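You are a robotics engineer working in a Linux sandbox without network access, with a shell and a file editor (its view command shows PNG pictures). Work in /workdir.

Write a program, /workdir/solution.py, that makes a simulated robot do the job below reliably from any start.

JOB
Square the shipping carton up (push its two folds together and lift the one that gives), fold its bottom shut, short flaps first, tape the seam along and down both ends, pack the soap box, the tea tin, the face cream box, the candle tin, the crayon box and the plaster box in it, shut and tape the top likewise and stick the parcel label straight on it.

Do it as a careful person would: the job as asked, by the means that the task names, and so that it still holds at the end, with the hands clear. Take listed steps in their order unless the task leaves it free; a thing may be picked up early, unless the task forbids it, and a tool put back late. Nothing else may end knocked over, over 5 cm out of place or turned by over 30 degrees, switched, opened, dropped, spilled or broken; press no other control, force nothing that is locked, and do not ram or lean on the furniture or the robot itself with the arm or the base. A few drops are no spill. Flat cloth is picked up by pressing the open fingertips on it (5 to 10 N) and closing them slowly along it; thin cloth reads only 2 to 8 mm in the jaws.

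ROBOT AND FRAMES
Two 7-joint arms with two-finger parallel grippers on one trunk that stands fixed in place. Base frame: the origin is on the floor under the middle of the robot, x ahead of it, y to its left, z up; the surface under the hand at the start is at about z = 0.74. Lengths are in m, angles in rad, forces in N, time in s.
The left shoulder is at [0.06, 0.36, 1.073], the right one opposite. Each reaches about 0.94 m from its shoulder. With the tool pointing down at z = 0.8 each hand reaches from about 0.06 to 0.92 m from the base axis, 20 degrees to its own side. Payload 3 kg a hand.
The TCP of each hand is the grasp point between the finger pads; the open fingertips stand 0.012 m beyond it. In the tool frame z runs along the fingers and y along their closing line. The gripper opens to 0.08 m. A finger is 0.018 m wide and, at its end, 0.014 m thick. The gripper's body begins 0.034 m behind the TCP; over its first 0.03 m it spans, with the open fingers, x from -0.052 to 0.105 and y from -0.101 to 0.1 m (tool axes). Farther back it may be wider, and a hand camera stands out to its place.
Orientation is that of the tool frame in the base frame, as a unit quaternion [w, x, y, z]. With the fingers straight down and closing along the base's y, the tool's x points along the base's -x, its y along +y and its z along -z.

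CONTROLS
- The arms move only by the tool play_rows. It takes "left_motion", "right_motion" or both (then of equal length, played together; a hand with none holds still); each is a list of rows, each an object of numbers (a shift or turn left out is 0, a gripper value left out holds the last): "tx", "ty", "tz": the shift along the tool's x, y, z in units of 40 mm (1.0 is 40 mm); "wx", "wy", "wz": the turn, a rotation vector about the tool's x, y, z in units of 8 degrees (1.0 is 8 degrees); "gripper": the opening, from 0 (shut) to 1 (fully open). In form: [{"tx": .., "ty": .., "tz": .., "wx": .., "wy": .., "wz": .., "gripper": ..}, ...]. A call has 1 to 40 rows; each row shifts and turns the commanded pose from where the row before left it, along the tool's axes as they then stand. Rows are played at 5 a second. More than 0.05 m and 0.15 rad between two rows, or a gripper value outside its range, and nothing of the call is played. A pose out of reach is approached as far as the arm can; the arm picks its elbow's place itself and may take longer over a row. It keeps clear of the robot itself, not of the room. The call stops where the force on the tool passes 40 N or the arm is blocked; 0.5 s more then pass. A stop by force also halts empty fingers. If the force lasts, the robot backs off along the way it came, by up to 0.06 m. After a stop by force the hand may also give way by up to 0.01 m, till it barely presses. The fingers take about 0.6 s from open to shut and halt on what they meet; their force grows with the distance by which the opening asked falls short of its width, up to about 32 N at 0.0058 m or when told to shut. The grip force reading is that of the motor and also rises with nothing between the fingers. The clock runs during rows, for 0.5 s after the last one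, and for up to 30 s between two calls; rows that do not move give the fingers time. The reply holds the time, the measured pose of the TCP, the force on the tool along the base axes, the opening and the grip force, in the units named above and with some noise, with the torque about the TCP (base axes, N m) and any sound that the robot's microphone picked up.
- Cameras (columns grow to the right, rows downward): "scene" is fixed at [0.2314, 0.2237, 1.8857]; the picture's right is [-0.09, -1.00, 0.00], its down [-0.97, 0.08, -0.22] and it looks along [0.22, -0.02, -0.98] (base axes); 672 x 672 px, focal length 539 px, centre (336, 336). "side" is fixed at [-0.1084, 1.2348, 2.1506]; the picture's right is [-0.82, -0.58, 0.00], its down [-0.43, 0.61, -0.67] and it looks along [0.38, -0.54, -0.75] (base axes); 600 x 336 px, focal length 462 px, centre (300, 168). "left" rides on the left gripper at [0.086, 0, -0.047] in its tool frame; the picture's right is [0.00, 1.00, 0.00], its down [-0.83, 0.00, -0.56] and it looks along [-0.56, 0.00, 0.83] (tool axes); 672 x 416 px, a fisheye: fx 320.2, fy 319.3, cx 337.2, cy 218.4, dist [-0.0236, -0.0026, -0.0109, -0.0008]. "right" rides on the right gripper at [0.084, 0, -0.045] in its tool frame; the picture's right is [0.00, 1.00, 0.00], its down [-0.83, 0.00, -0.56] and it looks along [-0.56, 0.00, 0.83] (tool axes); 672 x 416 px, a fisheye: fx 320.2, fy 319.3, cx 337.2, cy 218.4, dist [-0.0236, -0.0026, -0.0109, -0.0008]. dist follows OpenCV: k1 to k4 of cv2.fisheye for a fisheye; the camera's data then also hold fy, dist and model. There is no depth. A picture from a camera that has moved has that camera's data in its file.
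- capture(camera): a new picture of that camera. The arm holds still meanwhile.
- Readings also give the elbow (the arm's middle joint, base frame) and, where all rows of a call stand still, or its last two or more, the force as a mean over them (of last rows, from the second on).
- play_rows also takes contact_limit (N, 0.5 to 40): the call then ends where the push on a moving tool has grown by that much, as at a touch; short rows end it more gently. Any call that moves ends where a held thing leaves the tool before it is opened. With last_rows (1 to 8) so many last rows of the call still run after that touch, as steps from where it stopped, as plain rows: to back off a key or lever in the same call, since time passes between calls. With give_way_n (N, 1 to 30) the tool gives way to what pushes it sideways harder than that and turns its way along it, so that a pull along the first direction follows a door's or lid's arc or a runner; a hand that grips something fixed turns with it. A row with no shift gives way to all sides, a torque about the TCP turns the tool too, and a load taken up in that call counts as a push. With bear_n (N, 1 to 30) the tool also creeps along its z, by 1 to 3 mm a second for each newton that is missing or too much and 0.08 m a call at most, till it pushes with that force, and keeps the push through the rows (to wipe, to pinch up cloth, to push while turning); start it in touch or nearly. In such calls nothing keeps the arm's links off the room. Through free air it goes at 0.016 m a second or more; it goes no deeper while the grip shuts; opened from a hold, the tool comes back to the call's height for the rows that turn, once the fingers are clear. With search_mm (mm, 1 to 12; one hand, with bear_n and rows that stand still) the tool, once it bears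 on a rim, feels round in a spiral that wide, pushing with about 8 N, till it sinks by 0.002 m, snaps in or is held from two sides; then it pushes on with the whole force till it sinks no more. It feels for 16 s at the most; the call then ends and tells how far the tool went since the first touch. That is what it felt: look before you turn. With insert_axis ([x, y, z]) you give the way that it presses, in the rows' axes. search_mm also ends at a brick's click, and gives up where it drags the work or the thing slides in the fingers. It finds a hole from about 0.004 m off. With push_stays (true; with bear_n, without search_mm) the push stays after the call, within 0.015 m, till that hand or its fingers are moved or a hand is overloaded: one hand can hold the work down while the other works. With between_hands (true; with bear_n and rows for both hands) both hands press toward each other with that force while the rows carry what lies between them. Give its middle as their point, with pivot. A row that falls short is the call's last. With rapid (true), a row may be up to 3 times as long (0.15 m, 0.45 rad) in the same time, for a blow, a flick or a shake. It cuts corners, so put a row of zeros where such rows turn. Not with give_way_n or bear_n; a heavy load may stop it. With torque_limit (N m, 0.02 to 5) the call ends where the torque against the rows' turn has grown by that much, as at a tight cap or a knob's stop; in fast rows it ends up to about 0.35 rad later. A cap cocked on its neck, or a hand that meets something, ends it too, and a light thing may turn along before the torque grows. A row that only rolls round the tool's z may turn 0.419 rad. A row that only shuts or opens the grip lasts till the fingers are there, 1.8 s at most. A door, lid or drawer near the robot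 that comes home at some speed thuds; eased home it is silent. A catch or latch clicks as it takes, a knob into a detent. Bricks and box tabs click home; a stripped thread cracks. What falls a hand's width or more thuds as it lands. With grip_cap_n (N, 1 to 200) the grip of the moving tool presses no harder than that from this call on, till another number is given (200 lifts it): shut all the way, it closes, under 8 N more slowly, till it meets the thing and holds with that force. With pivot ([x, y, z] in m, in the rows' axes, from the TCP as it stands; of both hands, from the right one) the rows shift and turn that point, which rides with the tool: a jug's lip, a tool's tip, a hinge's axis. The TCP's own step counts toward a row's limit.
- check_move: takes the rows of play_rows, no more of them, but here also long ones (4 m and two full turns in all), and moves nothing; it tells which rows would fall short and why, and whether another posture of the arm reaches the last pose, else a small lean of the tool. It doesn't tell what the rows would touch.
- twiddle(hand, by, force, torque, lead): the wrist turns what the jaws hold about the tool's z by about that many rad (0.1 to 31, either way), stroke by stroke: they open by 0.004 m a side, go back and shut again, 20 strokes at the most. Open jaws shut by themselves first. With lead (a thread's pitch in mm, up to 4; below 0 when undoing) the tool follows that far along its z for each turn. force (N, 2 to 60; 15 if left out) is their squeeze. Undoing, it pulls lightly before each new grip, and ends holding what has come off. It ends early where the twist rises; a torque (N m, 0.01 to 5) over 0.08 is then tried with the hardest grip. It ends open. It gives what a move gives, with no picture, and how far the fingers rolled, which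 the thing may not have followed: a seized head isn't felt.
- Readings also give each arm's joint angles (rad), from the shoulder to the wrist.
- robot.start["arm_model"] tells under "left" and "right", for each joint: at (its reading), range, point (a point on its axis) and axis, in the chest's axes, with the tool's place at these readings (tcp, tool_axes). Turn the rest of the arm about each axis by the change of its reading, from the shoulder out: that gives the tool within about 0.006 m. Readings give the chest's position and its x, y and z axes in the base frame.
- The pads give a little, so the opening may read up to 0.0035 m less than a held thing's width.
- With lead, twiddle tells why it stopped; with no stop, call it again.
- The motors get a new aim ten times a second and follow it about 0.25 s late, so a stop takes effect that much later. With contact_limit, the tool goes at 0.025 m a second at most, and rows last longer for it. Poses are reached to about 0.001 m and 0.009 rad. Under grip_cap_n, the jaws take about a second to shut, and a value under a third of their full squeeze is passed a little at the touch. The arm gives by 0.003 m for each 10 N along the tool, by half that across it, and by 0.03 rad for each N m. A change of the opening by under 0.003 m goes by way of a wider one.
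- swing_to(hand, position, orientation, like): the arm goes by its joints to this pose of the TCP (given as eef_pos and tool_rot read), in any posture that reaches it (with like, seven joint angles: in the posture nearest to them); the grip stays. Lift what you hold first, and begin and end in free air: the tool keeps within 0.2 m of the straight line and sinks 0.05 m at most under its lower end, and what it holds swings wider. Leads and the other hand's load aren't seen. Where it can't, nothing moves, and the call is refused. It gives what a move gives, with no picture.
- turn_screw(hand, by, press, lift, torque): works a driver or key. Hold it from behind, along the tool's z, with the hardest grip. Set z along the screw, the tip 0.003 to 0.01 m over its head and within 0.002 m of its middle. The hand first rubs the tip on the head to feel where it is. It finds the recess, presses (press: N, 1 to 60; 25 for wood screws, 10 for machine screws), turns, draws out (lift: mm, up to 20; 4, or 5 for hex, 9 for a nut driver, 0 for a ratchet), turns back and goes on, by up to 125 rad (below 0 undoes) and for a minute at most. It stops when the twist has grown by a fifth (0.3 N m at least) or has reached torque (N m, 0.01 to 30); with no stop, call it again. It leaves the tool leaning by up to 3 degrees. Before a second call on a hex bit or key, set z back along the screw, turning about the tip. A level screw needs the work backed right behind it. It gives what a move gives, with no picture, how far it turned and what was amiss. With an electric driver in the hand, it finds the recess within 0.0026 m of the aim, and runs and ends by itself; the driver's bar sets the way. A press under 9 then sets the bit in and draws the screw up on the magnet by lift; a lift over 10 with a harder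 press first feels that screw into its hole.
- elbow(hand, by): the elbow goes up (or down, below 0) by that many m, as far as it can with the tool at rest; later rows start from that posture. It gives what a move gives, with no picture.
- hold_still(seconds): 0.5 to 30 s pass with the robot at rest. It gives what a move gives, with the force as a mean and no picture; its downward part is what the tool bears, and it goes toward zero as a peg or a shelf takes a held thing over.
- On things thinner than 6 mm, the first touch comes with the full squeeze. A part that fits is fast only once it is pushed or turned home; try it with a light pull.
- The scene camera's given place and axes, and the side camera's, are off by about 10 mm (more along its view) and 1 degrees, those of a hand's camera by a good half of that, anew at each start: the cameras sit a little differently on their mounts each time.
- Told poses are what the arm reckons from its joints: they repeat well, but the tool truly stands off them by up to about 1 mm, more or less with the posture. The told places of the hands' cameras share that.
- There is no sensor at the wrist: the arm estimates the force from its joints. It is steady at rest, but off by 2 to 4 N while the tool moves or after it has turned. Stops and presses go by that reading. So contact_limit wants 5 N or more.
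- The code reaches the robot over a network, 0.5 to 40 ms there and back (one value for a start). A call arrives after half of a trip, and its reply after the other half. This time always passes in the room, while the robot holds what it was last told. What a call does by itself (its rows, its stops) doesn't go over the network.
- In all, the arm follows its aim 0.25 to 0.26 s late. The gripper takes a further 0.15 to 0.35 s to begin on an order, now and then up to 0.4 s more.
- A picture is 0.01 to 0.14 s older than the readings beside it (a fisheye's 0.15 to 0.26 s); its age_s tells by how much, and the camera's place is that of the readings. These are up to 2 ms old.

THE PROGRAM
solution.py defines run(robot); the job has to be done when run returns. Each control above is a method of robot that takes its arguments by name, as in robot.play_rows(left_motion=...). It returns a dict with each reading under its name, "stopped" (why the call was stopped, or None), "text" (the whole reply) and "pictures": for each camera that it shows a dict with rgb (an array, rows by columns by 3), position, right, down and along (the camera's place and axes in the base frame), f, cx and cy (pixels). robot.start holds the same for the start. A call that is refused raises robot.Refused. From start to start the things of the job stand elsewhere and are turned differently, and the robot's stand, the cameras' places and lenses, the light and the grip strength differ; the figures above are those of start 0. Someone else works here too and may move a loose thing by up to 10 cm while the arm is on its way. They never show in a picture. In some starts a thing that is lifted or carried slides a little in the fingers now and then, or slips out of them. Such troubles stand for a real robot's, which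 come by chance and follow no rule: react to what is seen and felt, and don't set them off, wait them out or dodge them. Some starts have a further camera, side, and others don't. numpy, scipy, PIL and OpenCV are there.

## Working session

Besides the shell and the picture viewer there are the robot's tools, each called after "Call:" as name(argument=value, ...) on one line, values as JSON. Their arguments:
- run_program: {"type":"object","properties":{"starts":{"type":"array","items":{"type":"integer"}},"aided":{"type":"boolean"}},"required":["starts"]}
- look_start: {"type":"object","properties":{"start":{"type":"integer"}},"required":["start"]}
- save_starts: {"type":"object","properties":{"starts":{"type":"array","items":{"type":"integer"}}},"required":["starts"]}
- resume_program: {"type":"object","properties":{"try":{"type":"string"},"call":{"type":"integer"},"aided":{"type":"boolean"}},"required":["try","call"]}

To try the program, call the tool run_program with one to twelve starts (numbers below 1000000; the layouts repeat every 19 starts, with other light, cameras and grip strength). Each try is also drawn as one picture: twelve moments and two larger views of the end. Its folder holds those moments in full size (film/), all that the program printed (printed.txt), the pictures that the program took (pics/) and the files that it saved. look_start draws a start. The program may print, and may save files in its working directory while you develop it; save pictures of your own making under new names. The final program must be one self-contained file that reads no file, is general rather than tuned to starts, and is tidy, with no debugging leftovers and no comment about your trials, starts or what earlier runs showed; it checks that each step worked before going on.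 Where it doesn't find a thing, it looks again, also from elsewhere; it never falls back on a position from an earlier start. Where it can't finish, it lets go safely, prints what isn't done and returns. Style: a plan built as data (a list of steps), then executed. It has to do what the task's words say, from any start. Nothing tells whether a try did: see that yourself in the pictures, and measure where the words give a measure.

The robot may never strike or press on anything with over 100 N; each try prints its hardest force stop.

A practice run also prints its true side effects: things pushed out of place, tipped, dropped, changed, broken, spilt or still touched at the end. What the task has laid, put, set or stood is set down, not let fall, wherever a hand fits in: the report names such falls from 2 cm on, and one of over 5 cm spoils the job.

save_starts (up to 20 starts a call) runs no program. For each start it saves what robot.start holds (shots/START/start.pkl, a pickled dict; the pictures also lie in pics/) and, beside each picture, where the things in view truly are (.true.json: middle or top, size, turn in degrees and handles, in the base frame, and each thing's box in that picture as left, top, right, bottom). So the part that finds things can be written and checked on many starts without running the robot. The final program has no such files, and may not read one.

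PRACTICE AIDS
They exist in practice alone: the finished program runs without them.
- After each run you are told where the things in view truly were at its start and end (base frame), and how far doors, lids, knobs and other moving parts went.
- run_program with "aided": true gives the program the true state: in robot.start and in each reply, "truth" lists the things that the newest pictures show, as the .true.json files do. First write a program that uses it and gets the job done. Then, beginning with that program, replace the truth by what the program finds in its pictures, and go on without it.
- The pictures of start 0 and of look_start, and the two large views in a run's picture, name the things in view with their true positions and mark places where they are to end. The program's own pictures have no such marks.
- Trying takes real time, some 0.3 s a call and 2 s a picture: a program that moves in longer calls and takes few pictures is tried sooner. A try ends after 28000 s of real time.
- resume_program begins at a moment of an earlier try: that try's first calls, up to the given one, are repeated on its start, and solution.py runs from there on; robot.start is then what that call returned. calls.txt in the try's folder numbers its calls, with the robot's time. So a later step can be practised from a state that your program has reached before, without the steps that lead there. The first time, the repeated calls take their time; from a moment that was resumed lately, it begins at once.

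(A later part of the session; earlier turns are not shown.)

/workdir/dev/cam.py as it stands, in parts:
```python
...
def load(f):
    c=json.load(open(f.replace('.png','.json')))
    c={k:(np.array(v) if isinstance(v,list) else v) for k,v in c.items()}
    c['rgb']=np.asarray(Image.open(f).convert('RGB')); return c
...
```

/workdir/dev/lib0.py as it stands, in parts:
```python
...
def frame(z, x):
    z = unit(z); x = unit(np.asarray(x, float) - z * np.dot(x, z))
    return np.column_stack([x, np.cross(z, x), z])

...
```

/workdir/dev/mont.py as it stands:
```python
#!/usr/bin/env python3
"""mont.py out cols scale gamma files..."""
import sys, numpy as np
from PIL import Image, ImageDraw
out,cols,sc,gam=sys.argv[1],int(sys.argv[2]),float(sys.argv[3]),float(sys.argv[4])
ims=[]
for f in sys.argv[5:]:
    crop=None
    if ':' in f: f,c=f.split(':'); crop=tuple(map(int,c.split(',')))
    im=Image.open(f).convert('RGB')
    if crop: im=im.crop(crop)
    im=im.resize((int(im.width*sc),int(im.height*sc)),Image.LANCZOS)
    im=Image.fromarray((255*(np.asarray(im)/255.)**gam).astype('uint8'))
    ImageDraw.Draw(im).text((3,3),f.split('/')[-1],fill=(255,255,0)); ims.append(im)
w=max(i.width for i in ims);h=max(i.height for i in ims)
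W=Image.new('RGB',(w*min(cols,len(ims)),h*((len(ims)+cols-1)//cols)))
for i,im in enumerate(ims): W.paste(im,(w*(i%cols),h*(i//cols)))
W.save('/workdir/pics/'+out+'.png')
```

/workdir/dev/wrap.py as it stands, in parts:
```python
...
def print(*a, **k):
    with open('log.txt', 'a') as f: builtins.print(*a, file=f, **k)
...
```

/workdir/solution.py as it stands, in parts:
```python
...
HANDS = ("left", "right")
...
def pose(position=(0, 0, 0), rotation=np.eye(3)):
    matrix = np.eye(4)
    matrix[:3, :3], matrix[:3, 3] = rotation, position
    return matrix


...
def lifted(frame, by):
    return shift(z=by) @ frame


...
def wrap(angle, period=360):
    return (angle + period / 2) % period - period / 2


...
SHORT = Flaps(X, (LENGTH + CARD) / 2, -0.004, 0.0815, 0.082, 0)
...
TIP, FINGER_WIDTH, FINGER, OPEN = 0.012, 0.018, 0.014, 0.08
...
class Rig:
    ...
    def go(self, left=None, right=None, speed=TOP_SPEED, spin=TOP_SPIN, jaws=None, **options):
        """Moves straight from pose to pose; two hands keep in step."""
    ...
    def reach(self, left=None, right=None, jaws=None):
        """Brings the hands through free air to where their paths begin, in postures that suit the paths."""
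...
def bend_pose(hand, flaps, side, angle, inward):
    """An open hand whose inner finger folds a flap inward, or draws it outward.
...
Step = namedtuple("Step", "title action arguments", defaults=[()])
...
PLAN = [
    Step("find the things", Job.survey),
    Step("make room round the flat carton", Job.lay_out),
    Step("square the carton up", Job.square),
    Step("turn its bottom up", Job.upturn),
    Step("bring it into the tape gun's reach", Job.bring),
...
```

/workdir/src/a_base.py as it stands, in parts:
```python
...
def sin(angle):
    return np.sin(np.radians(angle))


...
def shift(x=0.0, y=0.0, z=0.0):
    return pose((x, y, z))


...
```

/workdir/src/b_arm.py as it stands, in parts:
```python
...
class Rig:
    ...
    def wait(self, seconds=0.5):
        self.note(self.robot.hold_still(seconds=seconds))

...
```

```bash
cd /workdir; rm -f .gitignore; mkdir -p bak; cp -r src bak/src_0245; cut -c1-260 runs/033_start6/log.txt; for s in 12 3 0; do echo; grep -A12 '^== 2' runs/033_start$s/log.txt | cut -c1-250; done
```

```text
== 0 find the things (call 0, cpu 0, 02:43:05)
  #1 play5 t=1.6 L(0.420,0.451,1.120) F(-1,1,-1) o80 R(0.420,-0.120,1.119) F(2,1,1) o80 | bw=178 C[0.483, 0.16, 0.742] -90/0 
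  #2 hold t=2.6 L(0.420,0.450,1.120) F(-2,1,-0) o80 R(0.420,-0.120,1.119) F(2,1,1) o80 | bw=178 C[0.483, 0.16, 0.742] -90/0 
  #5 play5 t=5.1 L(0.500,0.499,1.080) F(-0,1,-1) o80 R(0.520,0.050,1.081) F(2,-0,-1) o80 | bw=178 lw=2 C[0.483, 0.16, 0.742] -90/0 
  #6 hold t=6.1 L(0.500,0.499,1.080) F(-0,1,-1) o80 R(0.520,0.050,1.081) F(2,-1,-1) o80 | bw=178 lw=2 C[0.483, 0.16, 0.742] -90/0 
  #9 play8 t=9.1 L(0.500,0.620,1.079) F(-1,-0,-0) o80 R(0.500,-0.099,1.100) F(4,-0,2) o80 | bw=178 C[0.483, 0.16, 0.742] -90/0 
  #10 hold t=10.2 L(0.500,0.620,1.079) F(-1,-0,-1) o80 R(0.500,-0.099,1.100) F(3,-0,2) o80 | bw=178 C[0.483, 0.16, 0.742] -90/0 
  #13 play11 t=13.1 L(0.499,0.321,1.099) F(-2,0,-2) o80 R(0.520,-0.280,1.060) F(2,0,-2) o80 | lw=2 C[0.483, 0.16, 0.742] -90/0 
  #14 hold t=14.1 L(0.500,0.321,1.100) F(-2,-0,-2) o80 R(0.520,-0.280,1.060) F(2,-1,-1) o80 | lw=2 C[0.483, 0.16, 0.742] -90/0 
  #17 play10 t=16.8 L(0.520,0.200,1.100) F(-2,0,1) o80 R(0.450,-0.200,1.099) F(2,1,-0) o80 | lw=2 C[0.483, 0.16, 0.742] -90/0 
  #18 hold t=17.8 L(0.520,0.200,1.100) F(-2,1,0) o80 R(0.450,-0.200,1.099) F(2,2,-0) o80 | lw=2 C[0.483, 0.16, 0.742] -90/0 
ITEMS soap(0.4460,0.4730,0.7440,41.0)t0 tea (0.5250,0.5340,0.7440,58.0)t0 face(0.6040,0.5950,0.7440,34.0)t0 cand(0.4980,0.4050,0.7440,3.0)t0 cray(0.5770,0.4660,0.7440,36.0)t0 plas(0.6560,0.5270,0.7440,42.0)t0
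== 1 make room round the flat carton (call 20, cpu 12, 02:44:03)
  #21 play4 t=30.9 L(0.486,0.079,0.965) F(-0,0,1) o80 R(0.450,-0.194,1.051) F(1,0,2) o80 | bw=178 lw=2 C[0.483, 0.16, 0.742] -90/0 
  #22 hold t=31.9 L(0.486,0.079,0.964) F(-1,0,0) o80 R(0.450,-0.193,1.050) F(2,0,1) o80 | bw=178 lw=2 C[0.483, 0.16, 0.742] -90/0 
FLAT guess (0.4867,0.1634,0.7400,-90.1) truth (0.4830,0.1600,0.7400,-90.0)
  #25 play4 t=33.5 L(0.482,0.076,0.775) F(-0,0,1) o80 | bw=178 lw=2 rw=2 C[0.483, 0.16, 0.742] -90/0 
  #26 play3 t=34.6 L(0.483,0.075,0.765) F(-7,6,25) o80 | bw=178 lw=2 rw=2 C[0.484, 0.16, 0.742] -90/0 
  #27 play3 t=35.7 L(0.455,0.069,0.766) F(6,4,21) o80 | bw=178 lw=2 rw=2 C[0.456, 0.154, 0.742] -90/0 
  #28 play2 t=37.4 L(0.450,0.069,0.816) F(-1,1,-0) o80 | bw=178 lw=2 rw=2 C[0.454, 0.154, 0.742] -90/0 
== 2 square the carton up (call 28, cpu 13, 02:44:26)
  #29 play10 t=40.0 L(0.450,0.254,0.974) F(-1,-1,1) o30 | lw=2 rw=2 C[0.454, 0.154, 0.742] -90/0 
  #30 play3 t=41.1 R(0.399,-0.075,0.988) F(2,0,0) o80 | bw=178 lw=2 rw=2 C[0.454, 0.154, 0.742] -90/0 
  #31 hold t=42.1 L(0.450,0.254,0.973) F(-1,1,1) o30 R(0.400,-0.075,0.988) F(2,0,-1) o80 | bw=178 lw=2 rw=2 C[0.454, 0.154, 0.742] -90/0 
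FLAT guess (0.4500,0.1534,0.7400,-90.0) truth (0.4540,0.1540,0.7400,-89.6)
  #34 play5 t=47.2 L(0.452,0.295,0.784) F(-1,-1,3) o30 R(0.456,-0.109,0.796) F(2,2,2) o80 | bw=178 lw=2 C[0.454, 0.154, 0.742] -90/0 
  #35 play2 t=48.1 L(0.453,0.295,0.754) F(-8,-1,22) o30 R(0.456,-0.108,0.767) F(0,1,-0) o80 | bw=178 lw=2 C[0.454, 0.154, 0.742] -90/0 
  #36 play4 t=49.5 L(0.454,0.282,0.754) F(-1,16,3) o30 R(0.457,-0.100,0.766) F(2,-12,0) o80 | bw=178 lw=2 C[0.454, 0.152, 0.742] -90/0 
  #37 play18 t=53.6 R(0.457,-0.057,0.873) F(2,-13,10) o80 | bw=139 lw=41 C[0.454, 0.152, 0.742] -90/0 
  #38 hold t=55.1 L(0.454,0.284,0.754) F(-2,20,3) o30 R(0.457,-0.057,0.873) F(2,-12,9) o80 | bw=139 lw=41 C[0.454, 0.152, 0.742] -89/0 
  #39 play26 t=60.8 R(0.457,0.053,0.928) F(1,-4,19) o80 | bw=78 lw=102 C[0.456, 0.101, 0.742] -90/0 
  #40 play6 t=62.6 L(0.452,0.345,0.964) F(-1,1,0) o30 | bw=76 lw=104 C[0.456, 0.101, 0.742] -89/0 
  #41 play9 t=64.9 R(0.457,0.156,0.884) F(2,-11,29) o80 | bw=45 lw=135 C[0.456, 0.117, 0.742] -89/0 
  #42 hold t=69.4 L(0.452,0.345,0.964) F(-1,1,1) o30 R(0.457,0.157,0.883) F(3,-10,28) o80 | bw=45 lw=135 C[0.456, 0.118, 0.742] -89/0 
  #43 play13 t=72.5 R(0.455,0.024,0.981) F(3,2,-0) o80 | bw=91 lw=89 C[0.455, 0.111, 0.742] -89/0 
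  #44 play8 t=74.7 L(0.354,0.244,1.067) F(-1,-1,1) o30 R(0.354,-0.031,1.066) F(1,2,1) o80 | bw=92 lw=88 C[0.455, 0.111, 0.742] -89/0 
  #45 hold t=75.7 L(0.354,0.244,1.067) F(-1,-1,1) o30 R(0.354,-0.031,1.066) F(0,3,1) o80 | bw=92 lw=88 C[0.455, 0.111, 0.742] -89/0 
CARTON guess (0.4033,0.1061,0.8285,-89.6) tilt [0. 0.] skew 0.0 [0 0 0 0] [0 0 0 0]
       truth (0.4032,0.1082,0.8285,-89.3) tilt [0.1 0.1] skew 1.6 [ 0. -0.  0.  0.] [0. 0. 0. 0.]
== 3 turn its bottom up (call 47, cpu 17, 02:45:24)
  #48 play11 t=79.6 L(0.451,0.287,0.872) F(-1,0,2) o30 | bw=92 lw=88 C[0.455, 0.111, 0.742] -89/0 
  #49 play2 t=81.0 R(0.354,-0.031,1.147) F(-1,2,2) o30 | bw=92 lw=88 C[0.455, 0.111, 0.742] -89/0 
  #50 swin t=85.6 R(0.455,-0.069,0.951) F(-1,4,1) o30 | bw=92 lw=88 rw=88 C[0.455, 0.111, 0.742] -89/0 
  #51 play2 t=86.5 R(0.454,-0.069,0.872) F(-1,4,2) o30 | bw=92 lw=88 rw=88 C[0.455, 0.111, 0.742] -89/0 
  #52 play2 t=87.5 L(0.451,0.259,0.831) F(-1,-1,2) o30 R(0.454,-0.041,0.832) F(-0,4,3) o30 | bw=92 lw=88 rw=88 C[0.455, 0.111, 0.742] -89/0 
  #53 play4 t=88.8 L(0.451,0.246,0.832) F(-1,18,2) o30 R(0.455,-0.029,0.831) F(0,-14,5) o30 | bw=91 lw=89 rw=89 C[0.455, 0.11, 0.742] -89/0 
  #54 play18 t=92.9 L(0.455,0.288,0.891) F(-1,21,1) o30 R(0.455,0.012,0.890) F(1,-16,-2) o30 | bw=92 lw=88 rw=88 C[0.366, 0.152, 0.888] -90/90 
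  #55 play4 t=94.3 L(0.453,0.294,0.879) F(-2,0,-1) o30 R(0.453,0.006,0.878) F(-0,3,-1) o30 | bw=92 lw=88 rw=88 C[0.365, 0.152, 0.876] -90/90 
  #56 play3 t=95.4 L(0.454,0.339,0.939) F(-2,2,1) o30 R(0.453,-0.038,0.938) F(0,2,-0) o30 | lw=88 rw=88 C[0.365, 0.152, 0.876] -90/90 
  #57 play8 t=98.3 L(0.371,0.288,1.137) F(-2,-0,2) o30 R(0.371,0.011,1.136) F(0,4,2) o30 | bw=92 lw=88 rw=88 C[0.365, 0.152, 0.876] -90/90 
  #58 hold t=99.3 L(0.371,0.288,1.137) F(-1,0,1) o30 R(0.371,0.011,1.136) F(1,4,2) o30 | bw=92 lw=88 rw=88 C[0.365, 0.152, 0.876] -90/90 
CARTON guess (0.4500,0.1502,0.9280,-90.0) tilt [0. 0.] skew 1.6 [ 0. -0.  0.  0.] [0. 0. 0. 0.]
       truth (0.4520,0.1503,0.9275,-89.5) tilt [0. 0.] skew 1.6 [ 0. -0.  0.  0.] [0. 0. 0. 0.]
== 4 bring it into the tape gun's reach (call 60, cpu 18, 02:45:56)
  #61 play5 t=101.9 R(0.366,0.149,1.038) F(-1,3,0) o40 | bw=92 lw=88 rw=88 C[0.365, 0.152, 0.876] -90/90 
  #62 play2 t=103.5 R(0.365,0.149,0.998) F(-1,2,1) o40 | bw=92 lw=88 rw=88 C[0.365, 0.152, 0.876] -90/90 
  #63 play1 t=104.7 R(0.366,0.149,0.998) F(-1,3,2) o3 | bw=92 lw=88 rw=88 C[0.365, 0.152, 0.876] -89/90 
  #64 play14 t=108.0 R(0.436,0.074,1.002) F(-1,5,2) o3 | bw=102 fbf=-1 lw=78 rw=78 C[0.434, 0.072, 0.88] 8/91 
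  #65 play1 t=109.3 R(0.437,0.074,1.002) F(-1,5,2) o40 | bw=102 fbf=-1 lw=78 rw=78 C[0.434, 0.069, 0.876] 8/90 
  #66 play2 t=110.2 R(0.437,0.074,1.061) F(-4,4,2) o40 | bw=102 fbf=-1 lw=78 rw=78 C[0.434, 0.069, 0.876] 8/90 
  #67 play16 t=114.0 L(0.346,0.298,1.136) F(-2,0,0) o30 R(0.345,0.022,1.136) F(1,4,2) o40 | bw=102 fbf=-1 lw=78 rw=78 C[0.434, 0.069, 0.876] 8/90 
  #68 hold t=115.0 L(0.345,0.298,1.136) F(-2,1,0) o30 R(0.344,0.022,1.136) F(1,4,3) o40 | bw=102 fbf=-1 lw=78 rw=78 C[0.434, 0.069, 0.876] 8/90 
CARTON guess (0.4242,0.1602,0.9270,8.0) tilt [0. 0.] skew 1.6 [ 0. -0.  0.  0.] [0. 0. 0. 0.]
       truth (0.4401,0.1560,0.9275,8.1) tilt [0. 0.] skew 12.1 [ 0. -0. -1.  0.] [0. 0. 0. 0.]
  #71 play7 t=117.2 R(0.452,0.069,1.038) F(0,1,0) o40 | bw=102 fbf=-1 lw=78 rw=78 C[0.434, 0.069, 0.876] 8/90 
  #72 play2 t=118.1 R(0.452,0.069,0.998) F(2,-0,0) o40 | bw=102 fbf=-1 lw=78 rw=78 C[0.434, 0.069, 0.876] 8/90 
  #73 play1 t=119.2 R(0.452,0.070,0.997) F(2,0,0) o3 | bw=102 lw=78 rw=78 C[0.435, 0.067, 0.876] 8/90 
  #74 play2 t=120.2 R(0.436,0.073,1.001) F(1,1,-0) o3 | bw=102 fbf=-1 lw=78 rw=78 C[0.419, 0.069, 0.88] 8/91 
  #75 play1 t=121.3 R(0.436,0.073,1.001) F(0,1,1) o40 | bw=102 fbf=-1 lw=78 rw=78 C[0.419, 0.067, 0.876] 8/90 
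  #76 play2 t=122.2 R(0.436,0.074,1.061) F(1,1,0) o40 | bw=102 fbf=-1 lw=78 rw=78 C[0.419, 0.067, 0.876] 8/90 
  #77 play7 t=124.2 L(0.346,0.299,1.136) F(-2,-1,1) o30 R(0.345,0.022,1.136) F(1,2,1) o40 | bw=102 fbf=-1 lw=78 rw=78 C[0.419, 0.067, 0.876] 8/90 
  #78 hold t=125.2 L(0.345,0.298,1.136) F(-2,-0,2) o30 R(0.345,0.022,1.137) F(1,3,1) o40 | bw=102 fbf=-1 lw=78 rw=78 C[0.419, 0.067, 0.876] 8/90 
CARTON guess (0.4242,0.1602,0.9270,8.0) tilt [0. 0.] skew 12.1 [ 0. -0. -1.  0.] [0. 0. 0. 0.]
       truth (0.4245,0.1537,0.9275,8.2) tilt [0. 0.] skew 12.2 [ 0. -0. -1.  0.] [0. 0. 0. 0.]
== 5 fold the bottom's short flaps (call 80, cpu 18, 02:46:31)
  #81 play7 t=127.6 L(0.616,0.178,1.040) F(-2,1,1) o80 R(0.233,0.129,1.041) F(-2,5,1) o80 | bw=102 fbf=-1 lw=78 rw=78 C[0.419, 0.067, 0.876] 8/90 
  #82 play16 t=131.1 L(0.560,0.171,0.948) F(-2,-1,4) o80 R(0.294,0.141,0.947) F(0,4,3) o80 | bbf=-3 fbf=-4 lbf=78 lw=87 rbf=78 rw=87 C[0.432, 0.069, 0.876] 7/90 STOP stopped in row 15 (left hand): the force on the tool passed its limit at 40 N (the readings ar
Traceback (most recent call last):
  File "solution.py", line 1613, in run
    try: step.action(job, *step.arguments)
         ~~~~~~~~~~~^^^^^^^^^^^^^^^^^^^^^^
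  File "solution.py", line 1325, in fold_short
    self.bend(SHORT, angle)
    ~~~~~~~~~^^^^^^^^^^^^^^
  File "solution.py", line 1318, in bend
    rig.go(**{hand: there[1:] for hand, (there, _) in paths.items()}, speed=0.12)
    ~~~~~~^^^^^^^^^^^^^^^^^^^^^^^^^^^^^^^^^^^^^^^^^^^^^^^^^^^^^^^^^^^^^^^^^^^^^^^
  File "solution.py", line 421, in go
    return self.play({hand: path[1:] for hand, path in poses.items()}, jaws, **options)
           ~~~~~~~~~^^^^^^^^^^^^^^^^^^^^^^^^^^^^^^^^^^^^^^^^^^^^^^^^^^^^^^^^^^^^^^^^^^^
  File "solution.py", line 408, in play
    raise Trouble(self.reply["stopped"] or "an arm fell short of its aim")
<run_path>.Trouble: stopped in row 15 (left hand): the force on the tool passed its limit at 40 N (the readings are from after the stop); the commanded pose is now the measured one


== 2 square the carton up (call 28, cpu 14, 02:44:13)
  #29 play6 t=37.4 L(0.566,0.295,0.972) F(4,-0,-0) o30 R(0.487,-0.029,0.988) F(1,1,-1) o80 | bw=178 lw=2 C[0.558, 0.192, 0.742] -95/0 
  #30 hold t=38.4 L(0.566,0.295,0.972) F(3,-0,0) o30 R(0.487,-0.029,0.988) F(1,0,-0) o80 | bw=178 lw=2 C[0.558, 0.192, 0.742] -95/0 
FLAT guess (0.5574,0.1945,0.7400,-95.0) truth (0.5580,0.1920,0.7400,-94.7)
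  #33 play5 t=43.9 L(0.569,0.333,0.783) F(3,0,0) o30 R(0.536,-0.070,0.797) F(1,1,-0) o80 | bw=178 lw=2 C[0.558, 0.192, 0.742] -95/0 
  #34 play2 t=45.1 L(0.569,0.333,0.753) F(2,0,5) o31 R(0.536,-0.070,0.768) F(1,0,-1) o80 | bw=178 lw=2 C[0.558, 0.192, 0.742] -95/0 STOP stopped in row 2 (left hand): the force on the tool passed its limit at 40 N (the readings are from after the 
Traceback (most recent call last):
  File "solution.py", line 1613, in run
    try: step.action(job, *step.arguments)
         ~~~~~~~~~~~^^^^^^^^^^^^^^^^^^^^^^
  File "solution.py", line 1219, in square
    rig.go(left, right, speed=0.08)
    ~~~~~~^^^^^^^^^^^^^^^^^^^^^^^^^

== 2 square the carton up (call 28, cpu 13, 02:44:23)
  #29 play6 t=39.0 L(0.556,0.165,0.973) F(-6,2,4) o30 R(0.535,-0.168,0.988) F(-0,-1,2) o80 | bw=178 lw=2 rw=2 
  #30 hold t=40.0 L(0.556,0.165,0.973) F(-6,1,4) o30 R(0.535,-0.168,0.988) F(-0,-0,1) o80 | bw=178 lw=2 rw=2 
FLAT guess (0.5646,0.0642,0.7400,-85.0) truth (0.5670,0.0630,0.7400,-84.7)
  #33 play5 t=45.5 L(0.553,0.203,0.784) F(-6,2,6) o30 R(0.592,-0.199,0.799) F(0,-2,1) o80 | bw=178 lw=2 rw=2 C[0.567, 0.063, 0.742] -85/0 
  #34 play2 t=46.7 L(0.554,0.204,0.753) F(-7,2,4) o30 R(0.592,-0.199,0.767) F(-0,-1,1) o80 | bw=178 lw=2 rw=2 C[0.567, 0.063, 0.742] -85/0 STOP stopped in row 2 (left hand): the force on the tool passed its limit at 40 N (the readings are from after 
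Traceback (most recent call last):
  File "solution.py", line 1613, in run
    try: step.action(job, *step.arguments)
         ~~~~~~~~~~~^^^^^^^^^^^^^^^^^^^^^^
  File "solution.py", line 1219, in square
    rig.go(left, right, speed=0.08)
    ~~~~~~^^^^^^^^^^^^^^^^^^^^^^^^^

== 2 square the carton up (call 28, cpu 13, 02:44:25)
  #29 play6 t=41.1 L(0.466,0.352,0.973) F(1,-1,2) o30 R(0.387,0.027,0.988) F(0,-1,0) o80 | bw=178 lw=2 rw=2 
  #30 hold t=42.1 L(0.466,0.352,0.973) F(0,0,3) o30 R(0.387,0.027,0.988) F(1,-1,0) o80 | bw=178 lw=2 rw=2 
FLAT guess (0.4574,0.2510,0.7400,-95.0) truth (0.4740,0.2420,0.7400,-107.7)
  #33 play5 t=47.2 L(0.516,0.377,0.783) F(-1,-1,3) o30 R(0.393,-0.009,0.798) F(-2,0,-0) o80 | bw=178 lw=2 C[0.474, 0.242, 0.742] -108/0 
  #34 play2 t=48.5 L(0.517,0.377,0.754) F(-2,-0,3) o30 R(0.393,-0.008,0.769) F(0,1,-2) o80 | bw=178 lw=2 C[0.474, 0.242, 0.742] -108/0 STOP stopped in row 2 (left hand): the force on the tool passed its limit at 40 N (the readings are from after the 
Traceback (most recent call last):
  File "solution.py", line 1613, in run
    try: step.action(job, *step.arguments)
         ~~~~~~~~~~~^^^^^^^^^^^^^^^^^^^^^^
  File "solution.py", line 1219, in square
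    rig.go(left, right, speed=0.08)
    ~~~~~~^^^^^^^^^^^^^^^^^^^^^^^^^
```

```bash
cd /workdir; ls runs/033_start6/pics | tail -8; python3 dev/mont.py a 2 1.2 1 runs/033_start6/pics/084_left.png runs/033_start6/pics/085_right.png runs/033_start6/pics/083_scene.png:230,200,530,480; grep -A9 '^== 1' runs/033_start0/log.txt | cut -c1-200; python3 - <<'EOF'
import pickle
s=pickle.load(open('/workdir/runs/033_start6/shots.pkl','rb'))
for n,e in s[-1]['truth'].items():
    if 'carton' in n: print(n,{k:v for k,v in e.items() if k in('size','centre','pivot','now')})
EOF
```

```text
098_right.json
098_right.png
102_scene.json
102_scene.png
103_left.json
103_left.png
104_right.json
104_right.png
== 1 make room round the flat carton (call 20, cpu 12, 02:44:02)
  #21 play16 t=33.4 L(0.448,0.158,0.964) F(-2,1,1) o80 R(0.426,-0.095,1.051) F(-1,-0,-0) o80 | bw=178 lw=2 rw=2 
  #22 hold t=34.4 L(0.448,0.158,0.964) F(-2,1,2) o80 R(0.426,-0.095,1.050) F(-1,-0,-1) o80 | bw=178 lw=2 rw=2 
FLAT guess (0.4768,0.2363,0.7400,-109.8) truth (0.4768,0.2398,0.7400,-109.7)
  #25 play4 t=36.0 L(0.447,0.161,0.775) F(-2,0,4) o80 | bw=178 lw=2 rw=2 
  #26 play3 t=37.1 L(0.448,0.161,0.765) F(-6,5,27) o80 | bw=178 lw=2 rw=2 
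  #27 play3 t=38.2 L(0.450,0.165,0.765) F(-6,-2,25) o80 | bw=178 lw=2 rw=2 
  #28 play2 t=39.3 L(0.449,0.167,0.816) F(-2,-1,1) o80 | bw=178 lw=2 rw=2 
== 2 square the carton up (call 28, cpu 13, 02:44:25)
  #29 play6 t=41.1 L(0.466,0.352,0.973) F(1,-1,2) o30 R(0.387,0.027,0.988) F(0,-1,0) o80 | bw=178 lw=2 rw=2 
shipping carton {'centre': [0.419, 0.067, 0.876], 'size': [0.24, 0.101, 0.004]}
shipping carton inside {'size': [0.228, 0.158]}
shipping carton front bottom flap {'centre': [0.419, 0.066, 0.97], 'pivot': [0.419, 0.067, 0.927], 'now': -1.0}
shipping carton back bottom flap {'centre': [0.43, 0.24, 0.97], 'pivot': [0.43, 0.24, 0.927], 'now': 0.0}
shipping carton left bottom flap {'centre': [0.304, 0.137, 0.966], 'pivot': [0.304, 0.137, 0.923], 'now': 0.0}
shipping carton back wall {'centre': [0.43, 0.24, 0.876], 'pivot': [0.549, 0.255, 0.876], 'now': 102.2}
shipping carton left wall {'centre': [0.304, 0.137, 0.876], 'pivot': [0.311, 0.221, 0.876], 'now': 77.8}
shipping carton right bottom flap {'centre': [0.545, 0.171, 0.966], 'pivot': [0.545, 0.171, 0.923], 'now': -0.0}
shipping carton right wall {'centre': [0.545, 0.171, 0.876], 'pivot': [0.537, 0.086, 0.876], 'now': 77.8}Traceback (most recent call last):
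  File "/workdir/dev/mont.py", line 10, in <module>
    im=Image.open(f).convert('RGB')
       ~~~~~~~~~~^^^
    fp = builtins.open(filename, "rb")
FileNotFoundError: [Errno 2] No such file or directory: 'runs/033_start6/pics/084_left.png'
```

View /workdir/pics/a.png

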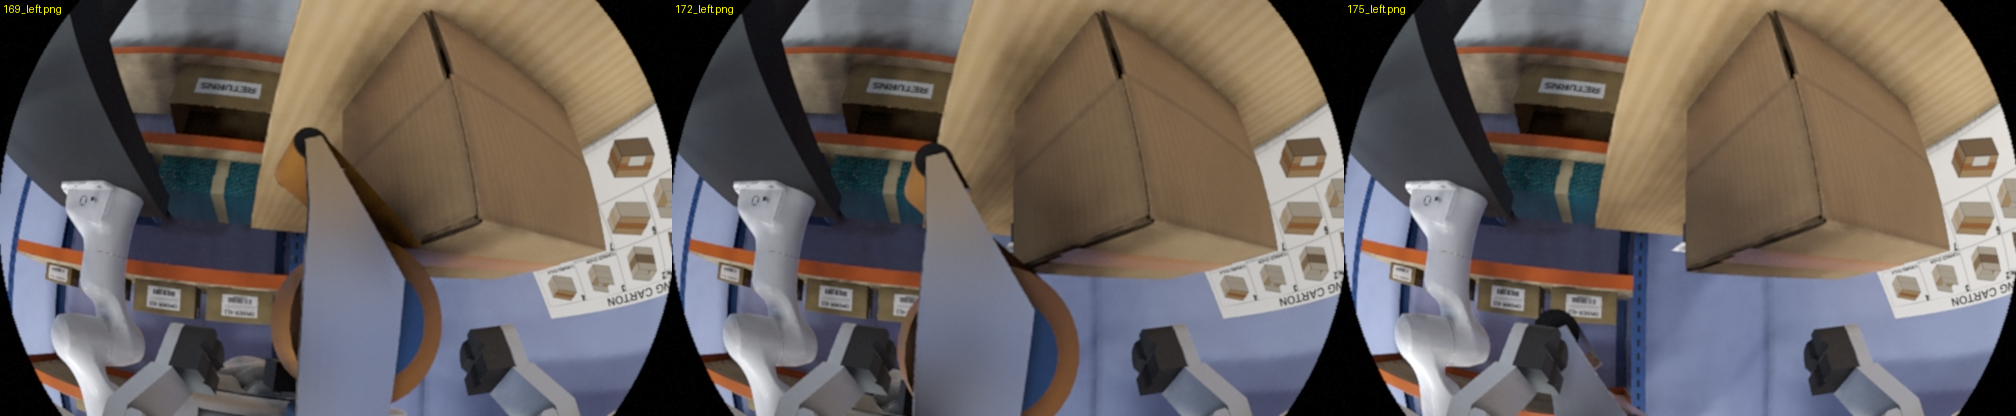

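```bash
cd /workdir; tail -5 runs/033_start6/calls.txt | cut -c1-150; python3 dev/mont.py a 2 1.2 1 runs/033_start6/pics/103_left.png runs/033_start6/pics/104_right.png
```

```text
81 127.6 s play_rows
82 131.1 s play_rows
83 131.2 s capture
84 131.2 s capture
85 131.2 s capture
```

View /workdir/pics/a.png

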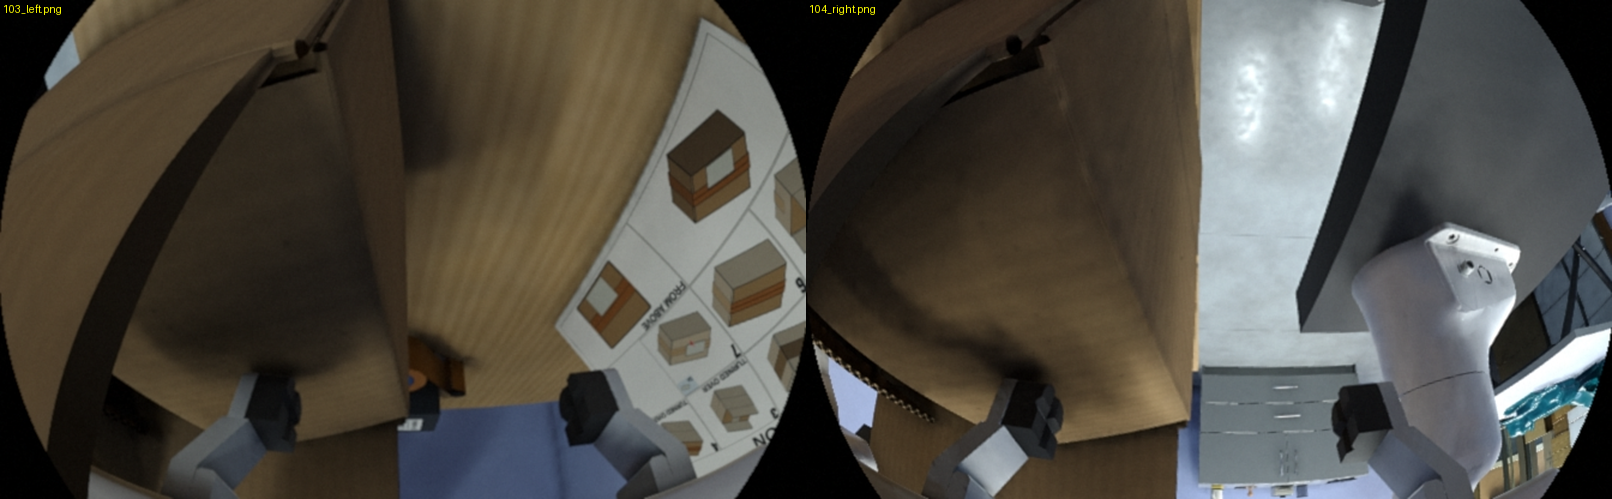

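```bash
cd /workdir; cat > dev/res <<'EOF'
#!/bin/bash
# res run_dir first_step last_step [extra parts] -> solution.py for resume_program
cd /workdir; d=$1; k=$2; last=$3; shift 3
python3 - <<P
import pickle, zlib, base64
e = pickle.load(open('runs/$d/states.pkl', 'rb'))[$k]
open('/tmp/resume.py', 'w').write(f"RESUME = {base64.b64encode(zlib.compress(pickle.dumps(e)))!r}\nLAST = $last\n"); print('call', e[1])
P
./build dev/wrap.py dev/aid.py dev/exe.py /tmp/resume.py "$@"
EOF
chmod +x dev/res
cat > /tmp/x.py <<'EOF'
def ex(job):
    rig, c = job.rig, job.carton
    P = lambda a: {h: c.frame @ bend_pose(h, SHORT, s, a, True) for h, s in (('left', 1), ('right', -1))}
    rig.reach(**{h: lifted(pose(c.frame[:3, 0] * .016 * s) @ P(0)[h], .045) for h, s in (('left', 1), ('right', -1))}, jaws=dict.fromkeys(HANDS, OPEN))
    rig.go(**{h: pose(c.frame[:3, 0] * .016 * s) @ P(0)[h] for h, s in (('left', 1), ('right', -1))})
    for a in (0, 15, 30, 45, 55, 65, 72, 79, 86, 93, 100, 110, 120):
        rig.go(**P(a), speed=.08)
PLAN[5] = Step('ex', ex)
EOF
dev/res 033_start6 5 5 /tmp/x.py
```

```text
call 80
1627 solution.py
```

Call:
resume_program(try="033_start6", call=80, aided=true)

```text
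start 6: the program ran to its end; ended at 138 s after 16 calls; force stops 1, the hardest at 40 N; side effects: parcel left bottom is still touched; parcel right bottom is still touched; picture: runs/034_start6/film.png
truly, at the start (base frame, m): shipping carton middle [0.483, 0.16, 0.742], turned -90.0 degrees; soap box middle [0.446, 0.473, 0.758], turned 41.0 degrees; shipping carton inside top [0.438, 0.16, 0.828], turned -90.0 degrees; tea tin middle [0.525, 0.534, 0.765], turned 58.0 degrees; face cream box middle [0.604, 0.595, 0.765], turned 34.0 degrees; candle tin middle [0.498, 0.405, 0.761], turned 3.0 degrees; crayon box middle [0.577, 0.466, 0.754], turned 36.0 degrees; plaster box middle [0.656, 0.527, 0.757], turned 42.0 degrees; parcel label middle [0.532, -0.38, 0.815], turned -90.0 degrees; shipping carton back wall middle [0.483, -0.01, 0.752], turned to 178.0 degrees (shut 90.0, open 0.0); picking tray middle [0.551, 0.5, 0.747], turned 38.0 degrees; shipping carton back bottom flap middle [0.389, -0.01, 0.752], turned to 0.0 degrees (shut 90.0, open 0.0); shipping carton back top flap middle [0.577, -0.01, 0.752], turned to 0.0 degrees (shut 90.0, open 0.0); shipping carton left wall middle [0.483, 0.195, 0.749], turned to 2.0 degrees (shut 90.0, open 0.0); shipping carton front bottom flap middle [0.389, 0.16, 0.742], turned to 0.0 degrees (shut 90.0, open 0.0); shipping carton front top flap middle [0.577, 0.16, 0.742], turned to 0.0 degrees (shut 90.0, open 0.0)
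truly, at the end (base frame, m): shipping carton middle [0.434, 0.071, 0.876], turned 8.0 degrees; soap box middle [0.446, 0.473, 0.758], turned 41.0 degrees; shipping carton inside top [0.423, 0.157, 0.921], turned 8.0 degrees; tea tin middle [0.525, 0.534, 0.765], turned 58.0 degrees; face cream box middle [0.604, 0.595, 0.765], turned 34.0 degrees; candle tin middle [0.498, 0.405, 0.761], turned 3.0 degrees; crayon box middle [0.577, 0.466, 0.754], turned 36.0 degrees; plaster box middle [0.656, 0.527, 0.757], turned 42.0 degrees; parcel label middle [0.532, -0.38, 0.815], turned -90.0 degrees; shipping carton left bottom flap middle [0.346, 0.145, 0.937], turned to 72.0 degrees (shut 90.0, open 0.0); shipping carton right bottom flap middle [0.505, 0.17, 0.936], turned to 73.2 degrees (shut 90.0, open 0.0); shipping carton left wall middle [0.305, 0.141, 0.876], turned to 87.8 degrees (shut 90.0, open 0.0); shipping carton right wall middle [0.546, 0.174, 0.876], turned to 87.8 degrees (shut 90.0, open 0.0); shipping carton front bottom flap middle [0.435, 0.068, 0.97], turned to -3.6 degrees (shut 90.0, open 0.0); shipping carton back bottom flap middle [0.417, 0.245, 0.97], turned to -2.2 degrees (shut 90.0, open 0.0); shipping carton left top flap middle [0.305, 0.141, 0.787], turned to 0.0 degrees (shut 90.0, open 0.0)
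truly, parts that move: shipping carton back wall turns from 90 (shut) to 0 (open) degrees: 178 at the start, 45 to 178 on the way, 99.8 at the end; shipping carton back bottom flap turns from 90 (shut) to 0 (open) degrees: 0 at the start, -15.1 to 0 on the way, -2.2 at the end; shipping carton back top flap turns from 90 (shut) to 0 (open) degrees: 0 at the start, -0.1 to 0.2 on the way, 0.2 at the end; shipping carton left wall turns from 90 (shut) to 0 (open) degrees: 2 at the start, 2 to 135.1 on the way, 87.8 at the end; shipping carton front bottom flap turns from 90 (shut) to 0 (open) degrees: 0 at the start, -15.3 to 0.3 on the way, -3.6 at the end; shipping carton front top flap turns from 90 (shut) to 0 (open) degrees: 0 at the start, 0 to 0.5 on the way, 0.5 at the end; shipping carton left top flap turns from 90 (shut) to 0 (open) degrees: 0 at the start, 0 to 0 on the way, 0 at the end; shipping carton left bottom flap turns from 90 (shut) to 0 (open) degrees: 0 at the start, 0 to 72.2 on the way, 72 at the end
failed at 5 ex  short of its aim")
<run_path>.Trouble: stopped in row 1 (left hand): the force on the tool passed its limit at 40 N (the readings are from after the stop); the commanded pose is now the measured one
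```

```bash
cd /workdir; cut -c1-220 runs/034*/log.txt | head -30
```

```text
== 5 ex (call 80, cpu 1, 02:51:23)
  #81 play7 t=128.0 L(0.616,0.179,1.041) F(-1,1,1) o80 R(0.232,0.129,1.040) F(-2,4,2) o80 | bw=102 fbf=-1 lw=78 rw=78 C[0.419, 0.067, 0.876] 8/90 
  #82 play1 t=129.5 L(0.616,0.178,0.995) F(-0,0,0) o80 R(0.232,0.129,0.996) F(-2,4,-0) o80 | fbf=-1 lw=78 rw=78 C[0.419, 0.067, 0.876] 8/90 
  #83 play1 t=130.2 L(0.601,0.176,0.996) F(2,-0,4) o80 R(0.248,0.131,0.996) F(-2,3,2) o80 | fbf=-1 lbf=8 lw=79 rbf=8 rw=79 C[0.42, 0.067, 0.876] 8/90 
  #84 play1 t=130.9 L(0.587,0.175,0.991) F(1,1,6) o79 R(0.262,0.133,0.992) F(-1,2,5) o79 | bbf=-1 bw=100 fbf=-1 lbf=17 lw=80 rbf=18 rw=80 C[0.42, 0.067, 0.876] 7/90 
  #85 play1 t=131.6 L(0.577,0.174,0.985) F(3,3,11) o79 R(0.272,0.135,0.985) F(-4,-0,10) o79 | bbf=-3 bw=100 fbf=-3 lbf=27 lw=80 rbf=27 rw=80 C[0.42, 0.067, 0.876] 7/90 
  #86 play1 t=132.4 L(0.570,0.172,0.976) F(2,3,13) o79 R(0.281,0.137,0.976) F(-4,2,13) o79 | bbf=-6 bw=100 fbf=-6 lbf=39 lw=80 rbf=39 rw=80 C[0.421, 0.068, 0.876] 7/90 
  #87 play1 t=133.1 L(0.567,0.172,0.970) F(-0,3,17) o79 R(0.284,0.137,0.970) F(-2,4,14) o80 | bbf=-8 bw=100 fbf=-8 lbf=47 lw=80 rbf=46 rw=80 C[0.421, 0.068, 0.876] 7/90 
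  #88 play1 t=133.8 L(0.565,0.172,0.964) F(-1,2,20) o80 R(0.286,0.137,0.966) F(-1,2,19) o80 | bbf=-10 bw=100 fbf=-10 lbf=52 lw=80 rbf=52 rw=80 C[0.421, 0.068, 0.876] 7/90 
  #89 play1 t=134.6 L(0.566,0.171,0.960) F(-0,0,24) o79 R(0.286,0.137,0.961) F(-1,2,20) o80 | bbf=-11 bw=100 fbf=-11 lbf=56 lw=80 rbf=55 rw=80 C[0.421, 0.068, 0.876] 7/90 
  #90 play1 t=135.3 L(0.566,0.171,0.957) F(-1,1,25) o80 R(0.286,0.138,0.958) F(-1,1,23) o80 | bbf=-12 fbf=-12 lbf=58 lw=80 rbf=58 rw=80 C[0.421, 0.068, 0.876] 7/90 
  #91 play1 t=136.0 L(0.566,0.171,0.954) F(-3,0,30) o80 R(0.285,0.138,0.955) F(-3,3,26) o80 | bbf=-13 fbf=-13 lbf=59 lw=80 rbf=60 rw=80 C[0.421, 0.068, 0.876] 7/90 
  #92 play1 t=136.7 L(0.564,0.172,0.953) F(7,-1,32) o78 R(0.287,0.139,0.952) F(-12,4,31) o78 | bbf=-15 fbf=-15 lbf=64 lw=81 rbf=63 rw=81 C[0.421, 0.069, 0.876] 7/90 
  #93 play1 t=137.7 L(0.560,0.172,0.951) F(-2,0,5) o77 R(0.291,0.141,0.951) F(1,5,3) o80 | bbf=-2 fbf=-4 lbf=72 lw=88 rbf=74 rw=88 C[0.434, 0.071, 0.876] 8/90 STOP stopped in row 1 (left hand): the force on the tool pass
Traceback (most recent call last):
  File "solution.py", line 1613, in run
    try: step.action(job, *step.arguments)
         ~~~~~~~~~~~^^^^^^^^^^^^^^^^^^^^^^
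  File "solution.py", line 1626, in ex
    rig.go(**P(a), speed=.08)
    ~~~~~~^^^^^^^^^^^^^^^^^^^
  File "solution.py", line 421, in go
    return self.play({hand: path[1:] for hand, path in poses.items()}, jaws, **options)
           ~~~~~~~~~^^^^^^^^^^^^^^^^^^^^^^^^^^^^^^^^^^^^^^^^^^^^^^^^^^^^^^^^^^^^^^^^^^^
  File "solution.py", line 408, in play
    raise Trouble(self.reply["stopped"] or "an arm fell short of its aim")
<run_path>.Trouble: stopped in row 1 (left hand): the force on the tool passed its limit at 40 N (the readings are from after the stop); the commanded pose is now the measured one
```

```bash
cd /workdir; cat > /tmp/x.py <<'EOF'
def ex(job):
    rig, c = job.rig, job.carton
    P = lambda a, y=0: {h: c.frame @ shift(0, y) @ bend_pose(h, SHORT, s, a, True) for h, s in (('left', 1), ('right', -1))}
    rig.reach(**{h: lifted(pose(c.frame[:3, 0] * .016 * s) @ P(0)[h], .045) for h, s in (('left', 1), ('right', -1))}, jaws=dict.fromkeys(HANDS, OPEN))
    rig.go(**{h: pose(c.frame[:3, 0] * .016 * s) @ P(0)[h] for h, s in (('left', 1), ('right', -1))})
    for a in (0, 15, 30, 45, 60, 75, 90, 105):
        S = [P(a + 2.5 * k, .008 * sin(60 * k)) for k in range(1, 7)]
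        rig.go(**{h: [s[h] for s in S] for h in HANDS}, speed=.08)
    rig.go(**P(128)); rig.wait(1); rig.go(**P(100)); rig.go(**P(70));  rig.go(**P(50))
PLAN[5] = Step('ex', ex)
EOF
dev/res 033_start6 5 5 /tmp/x.py
```

```text
call 80
1629 solution.py
```

Call:
resume_program(try="033_start6", call=80, aided=true)

```text
start 6: the program ran to its end; ended at 148 s after 15 calls; force stops 0; side effects: none; picture: runs/035_start6/film.png
truly, at the start (base frame, m): shipping carton middle [0.483, 0.16, 0.742], turned -90.0 degrees; soap box middle [0.446, 0.473, 0.758], turned 41.0 degrees; shipping carton inside top [0.438, 0.16, 0.828], turned -90.0 degrees; tea tin middle [0.525, 0.534, 0.765], turned 58.0 degrees; face cream box middle [0.604, 0.595, 0.765], turned 34.0 degrees; candle tin middle [0.498, 0.405, 0.761], turned 3.0 degrees; crayon box middle [0.577, 0.466, 0.754], turned 36.0 degrees; plaster box middle [0.656, 0.527, 0.757], turned 42.0 degrees; parcel label middle [0.532, -0.38, 0.815], turned -90.0 degrees; shipping carton back wall middle [0.483, -0.01, 0.752], turned to 178.0 degrees (shut 90.0, open 0.0); picking tray middle [0.551, 0.5, 0.747], turned 38.0 degrees; shipping carton back bottom flap middle [0.389, -0.01, 0.752], turned to 0.0 degrees (shut 90.0, open 0.0); shipping carton back top flap middle [0.577, -0.01, 0.752], turned to 0.0 degrees (shut 90.0, open 0.0); shipping carton left wall middle [0.483, 0.195, 0.749], turned to 2.0 degrees (shut 90.0, open 0.0); shipping carton front bottom flap middle [0.389, 0.16, 0.742], turned to 0.0 degrees (shut 90.0, open 0.0); shipping carton front top flap middle [0.577, 0.16, 0.742], turned to 0.0 degrees (shut 90.0, open 0.0)
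truly, at the end (base frame, m): shipping carton middle [0.43, 0.066, 0.876], turned 8.0 degrees; soap box middle [0.446, 0.473, 0.758], turned 41.0 degrees; tea tin middle [0.525, 0.534, 0.765], turned 58.0 degrees; face cream box middle [0.604, 0.595, 0.765], turned 34.0 degrees; candle tin middle [0.498, 0.405, 0.761], turned 3.0 degrees; crayon box middle [0.577, 0.466, 0.754], turned 36.0 degrees; plaster box middle [0.656, 0.527, 0.757], turned 42.0 degrees; parcel label middle [0.532, -0.38, 0.815], turned -90.0 degrees; shipping carton left bottom flap middle [0.34, 0.14, 0.94], turned to 67.0 degrees (shut 90.0, open 0.0); shipping carton right bottom flap middle [0.501, 0.165, 0.936], turned to 72.2 degrees (shut 90.0, open 0.0); shipping carton left wall middle [0.3, 0.136, 0.876], turned to 87.7 degrees (shut 90.0, open 0.0); shipping carton right wall middle [0.542, 0.169, 0.876], turned to 87.7 degrees (shut 90.0, open 0.0); shipping carton front bottom flap middle [0.43, 0.065, 0.97], turned to -1.4 degrees (shut 90.0, open 0.0); shipping carton back bottom flap middle [0.412, 0.24, 0.97], turned to -1.4 degrees (shut 90.0, open 0.0); shipping carton left top flap middle [0.3, 0.136, 0.787], turned to -0.0 degrees (shut 90.0, open 0.0); shipping carton right top flap middle [0.542, 0.169, 0.787], turned to -0.0 degrees (shut 90.0, open 0.0)
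truly, parts that move: shipping carton back wall turns from 90 (shut) to 0 (open) degrees: 178 at the start, 92.2 to 178 on the way, 92.2 at the end; shipping carton back bottom flap turns from 90 (shut) to 0 (open) degrees: 0 at the start, -6.3 to 0 on the way, -1.4 at the end; shipping carton back top flap turns from 90 (shut) to 0 (open) degrees: 0 at the start, 0 to 0 on the way, 0 at the end; shipping carton left wall turns from 90 (shut) to 0 (open) degrees: 2 at the start, 2 to 87.8 on the way, 87.7 at the end; shipping carton front bottom flap turns from 90 (shut) to 0 (open) degrees: 0 at the start, -9 to 0 on the way, -1.4 at the end; shipping carton front top flap turns from 90 (shut) to 0 (open) degrees: 0 at the start, 0 to 0 on the way, 0 at the end; shipping carton left bottom flap turns from 90 (shut) to 0 (open) degrees: 0 at the start, 0 to 123.2 on the way, 67 at the end; shipping carton right bottom flap turns from 90 (shut) to 0 (open) degrees: -0 at the start, -0 to 131.7 on the way, 72.2 at the end
```

```bash
cd /workdir; cut -c1-220 runs/035*/log.txt | head -18
```

```text
== 5 ex (call 80, cpu 0, 02:53:09)
  #81 play7 t=127.6 L(0.617,0.179,1.040) F(-2,1,2) o80 R(0.232,0.129,1.041) F(-2,4,2) o80 | bw=102 fbf=-1 lw=78 rw=78 C[0.419, 0.067, 0.876] 8/90 
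  #82 play1 t=129.1 L(0.616,0.178,0.996) F(0,-0,0) o80 R(0.232,0.129,0.996) F(-2,4,-0) o80 | fbf=-1 lw=78 rw=78 C[0.419, 0.067, 0.876] 8/90 
  #83 play7 t=131.0 L(0.587,0.173,0.992) F(-0,-1,6) o79 R(0.262,0.133,0.992) F(-1,2,5) o80 | fbf=-1 lbf=18 lw=83 rbf=14 rw=83 C[0.424, 0.065, 0.876] 8/90 
  #84 play6 t=132.7 L(0.577,0.172,0.985) F(3,0,9) o79 R(0.273,0.135,0.985) F(-3,2,8) o80 | fbf=-1 lbf=29 lw=84 rbf=24 rw=84 C[0.426, 0.065, 0.876] 8/90 
  #85 play6 t=134.4 L(0.569,0.171,0.975) F(0,1,13) o79 R(0.281,0.136,0.975) F(-1,1,11) o80 | bbf=-2 fbf=-3 lbf=42 lw=84 rbf=38 rw=84 C[0.426, 0.065, 0.876] 8/90 
  #86 play6 t=136.2 L(0.566,0.171,0.966) F(-0,-0,14) o80 R(0.285,0.137,0.966) F(0,2,13) o80 | bbf=-4 fbf=-5 lbf=53 lw=84 rbf=49 rw=84 C[0.426, 0.065, 0.876] 8/90 
  #87 play6 t=137.9 L(0.564,0.170,0.957) F(-3,-0,17) o80 R(0.286,0.137,0.958) F(2,3,16) o80 | bbf=-6 fbf=-7 lbf=62 lw=84 rbf=60 rw=84 C[0.426, 0.065, 0.876] 8/90 
  #88 play6 t=139.6 L(0.564,0.170,0.950) F(2,-4,22) o79 R(0.287,0.137,0.951) F(-3,4,21) o79 | fbf=-9 lbf=68 lw=84 rbf=66 rw=84 C[0.426, 0.066, 0.876] 8/90 
  #89 play6 t=141.3 L(0.554,0.170,0.935) F(3,0,10) o79 R(0.296,0.136,0.934) F(-2,1,6) o80 | fbf=-1 lbf=101 lw=88 rbf=103 rw=88 C[0.43, 0.066, 0.876] 9/90 
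  #90 play6 t=143.1 L(0.554,0.170,0.924) F(-1,-1,9) o80 R(0.295,0.136,0.924) F(0,2,7) o80 | fbf=-1 lbf=116 lw=88 rbf=122 rw=88 C[0.43, 0.066, 0.876] 9/90 
  #91 play1 t=143.8 L(0.556,0.171,0.920) F(-2,-0,9) o80 R(0.293,0.136,0.920) F(-1,4,6) o80 | bw=92 lbf=123 lw=88 rbf=132 rw=88 C[0.43, 0.066, 0.876] 9/90 
  #92 hold t=145.3 L(0.556,0.171,0.920) F(-2,-1,8) o80 R(0.293,0.136,0.920) F(-1,4,6) o80 | bw=92 lbf=123 lw=88 rbf=132 rw=88 C[0.43, 0.066, 0.876] 9/90 
  #93 play1 t=146.1 L(0.552,0.170,0.934) F(-3,0,3) o80 R(0.296,0.136,0.934) F(2,5,2) o80 | fbf=-1 lbf=101 lw=88 rbf=105 rw=88 C[0.43, 0.066, 0.876] 8/90 
  #94 play1 t=146.8 L(0.564,0.171,0.951) F(-1,0,1) o80 R(0.283,0.137,0.952) F(-1,4,1) o80 | bbf=-1 fbf=-1 lbf=74 lw=88 rbf=73 rw=88 C[0.43, 0.066, 0.876] 8/90 
  #95 play1 t=147.5 L(0.567,0.172,0.967) F(-1,0,-0) o80 R(0.282,0.136,0.967) F(-0,2,1) o80 | bbf=-1 fbf=-1 lbf=67 lw=88 rbf=72 rw=88 C[0.43, 0.066, 0.876] 8/90 
```

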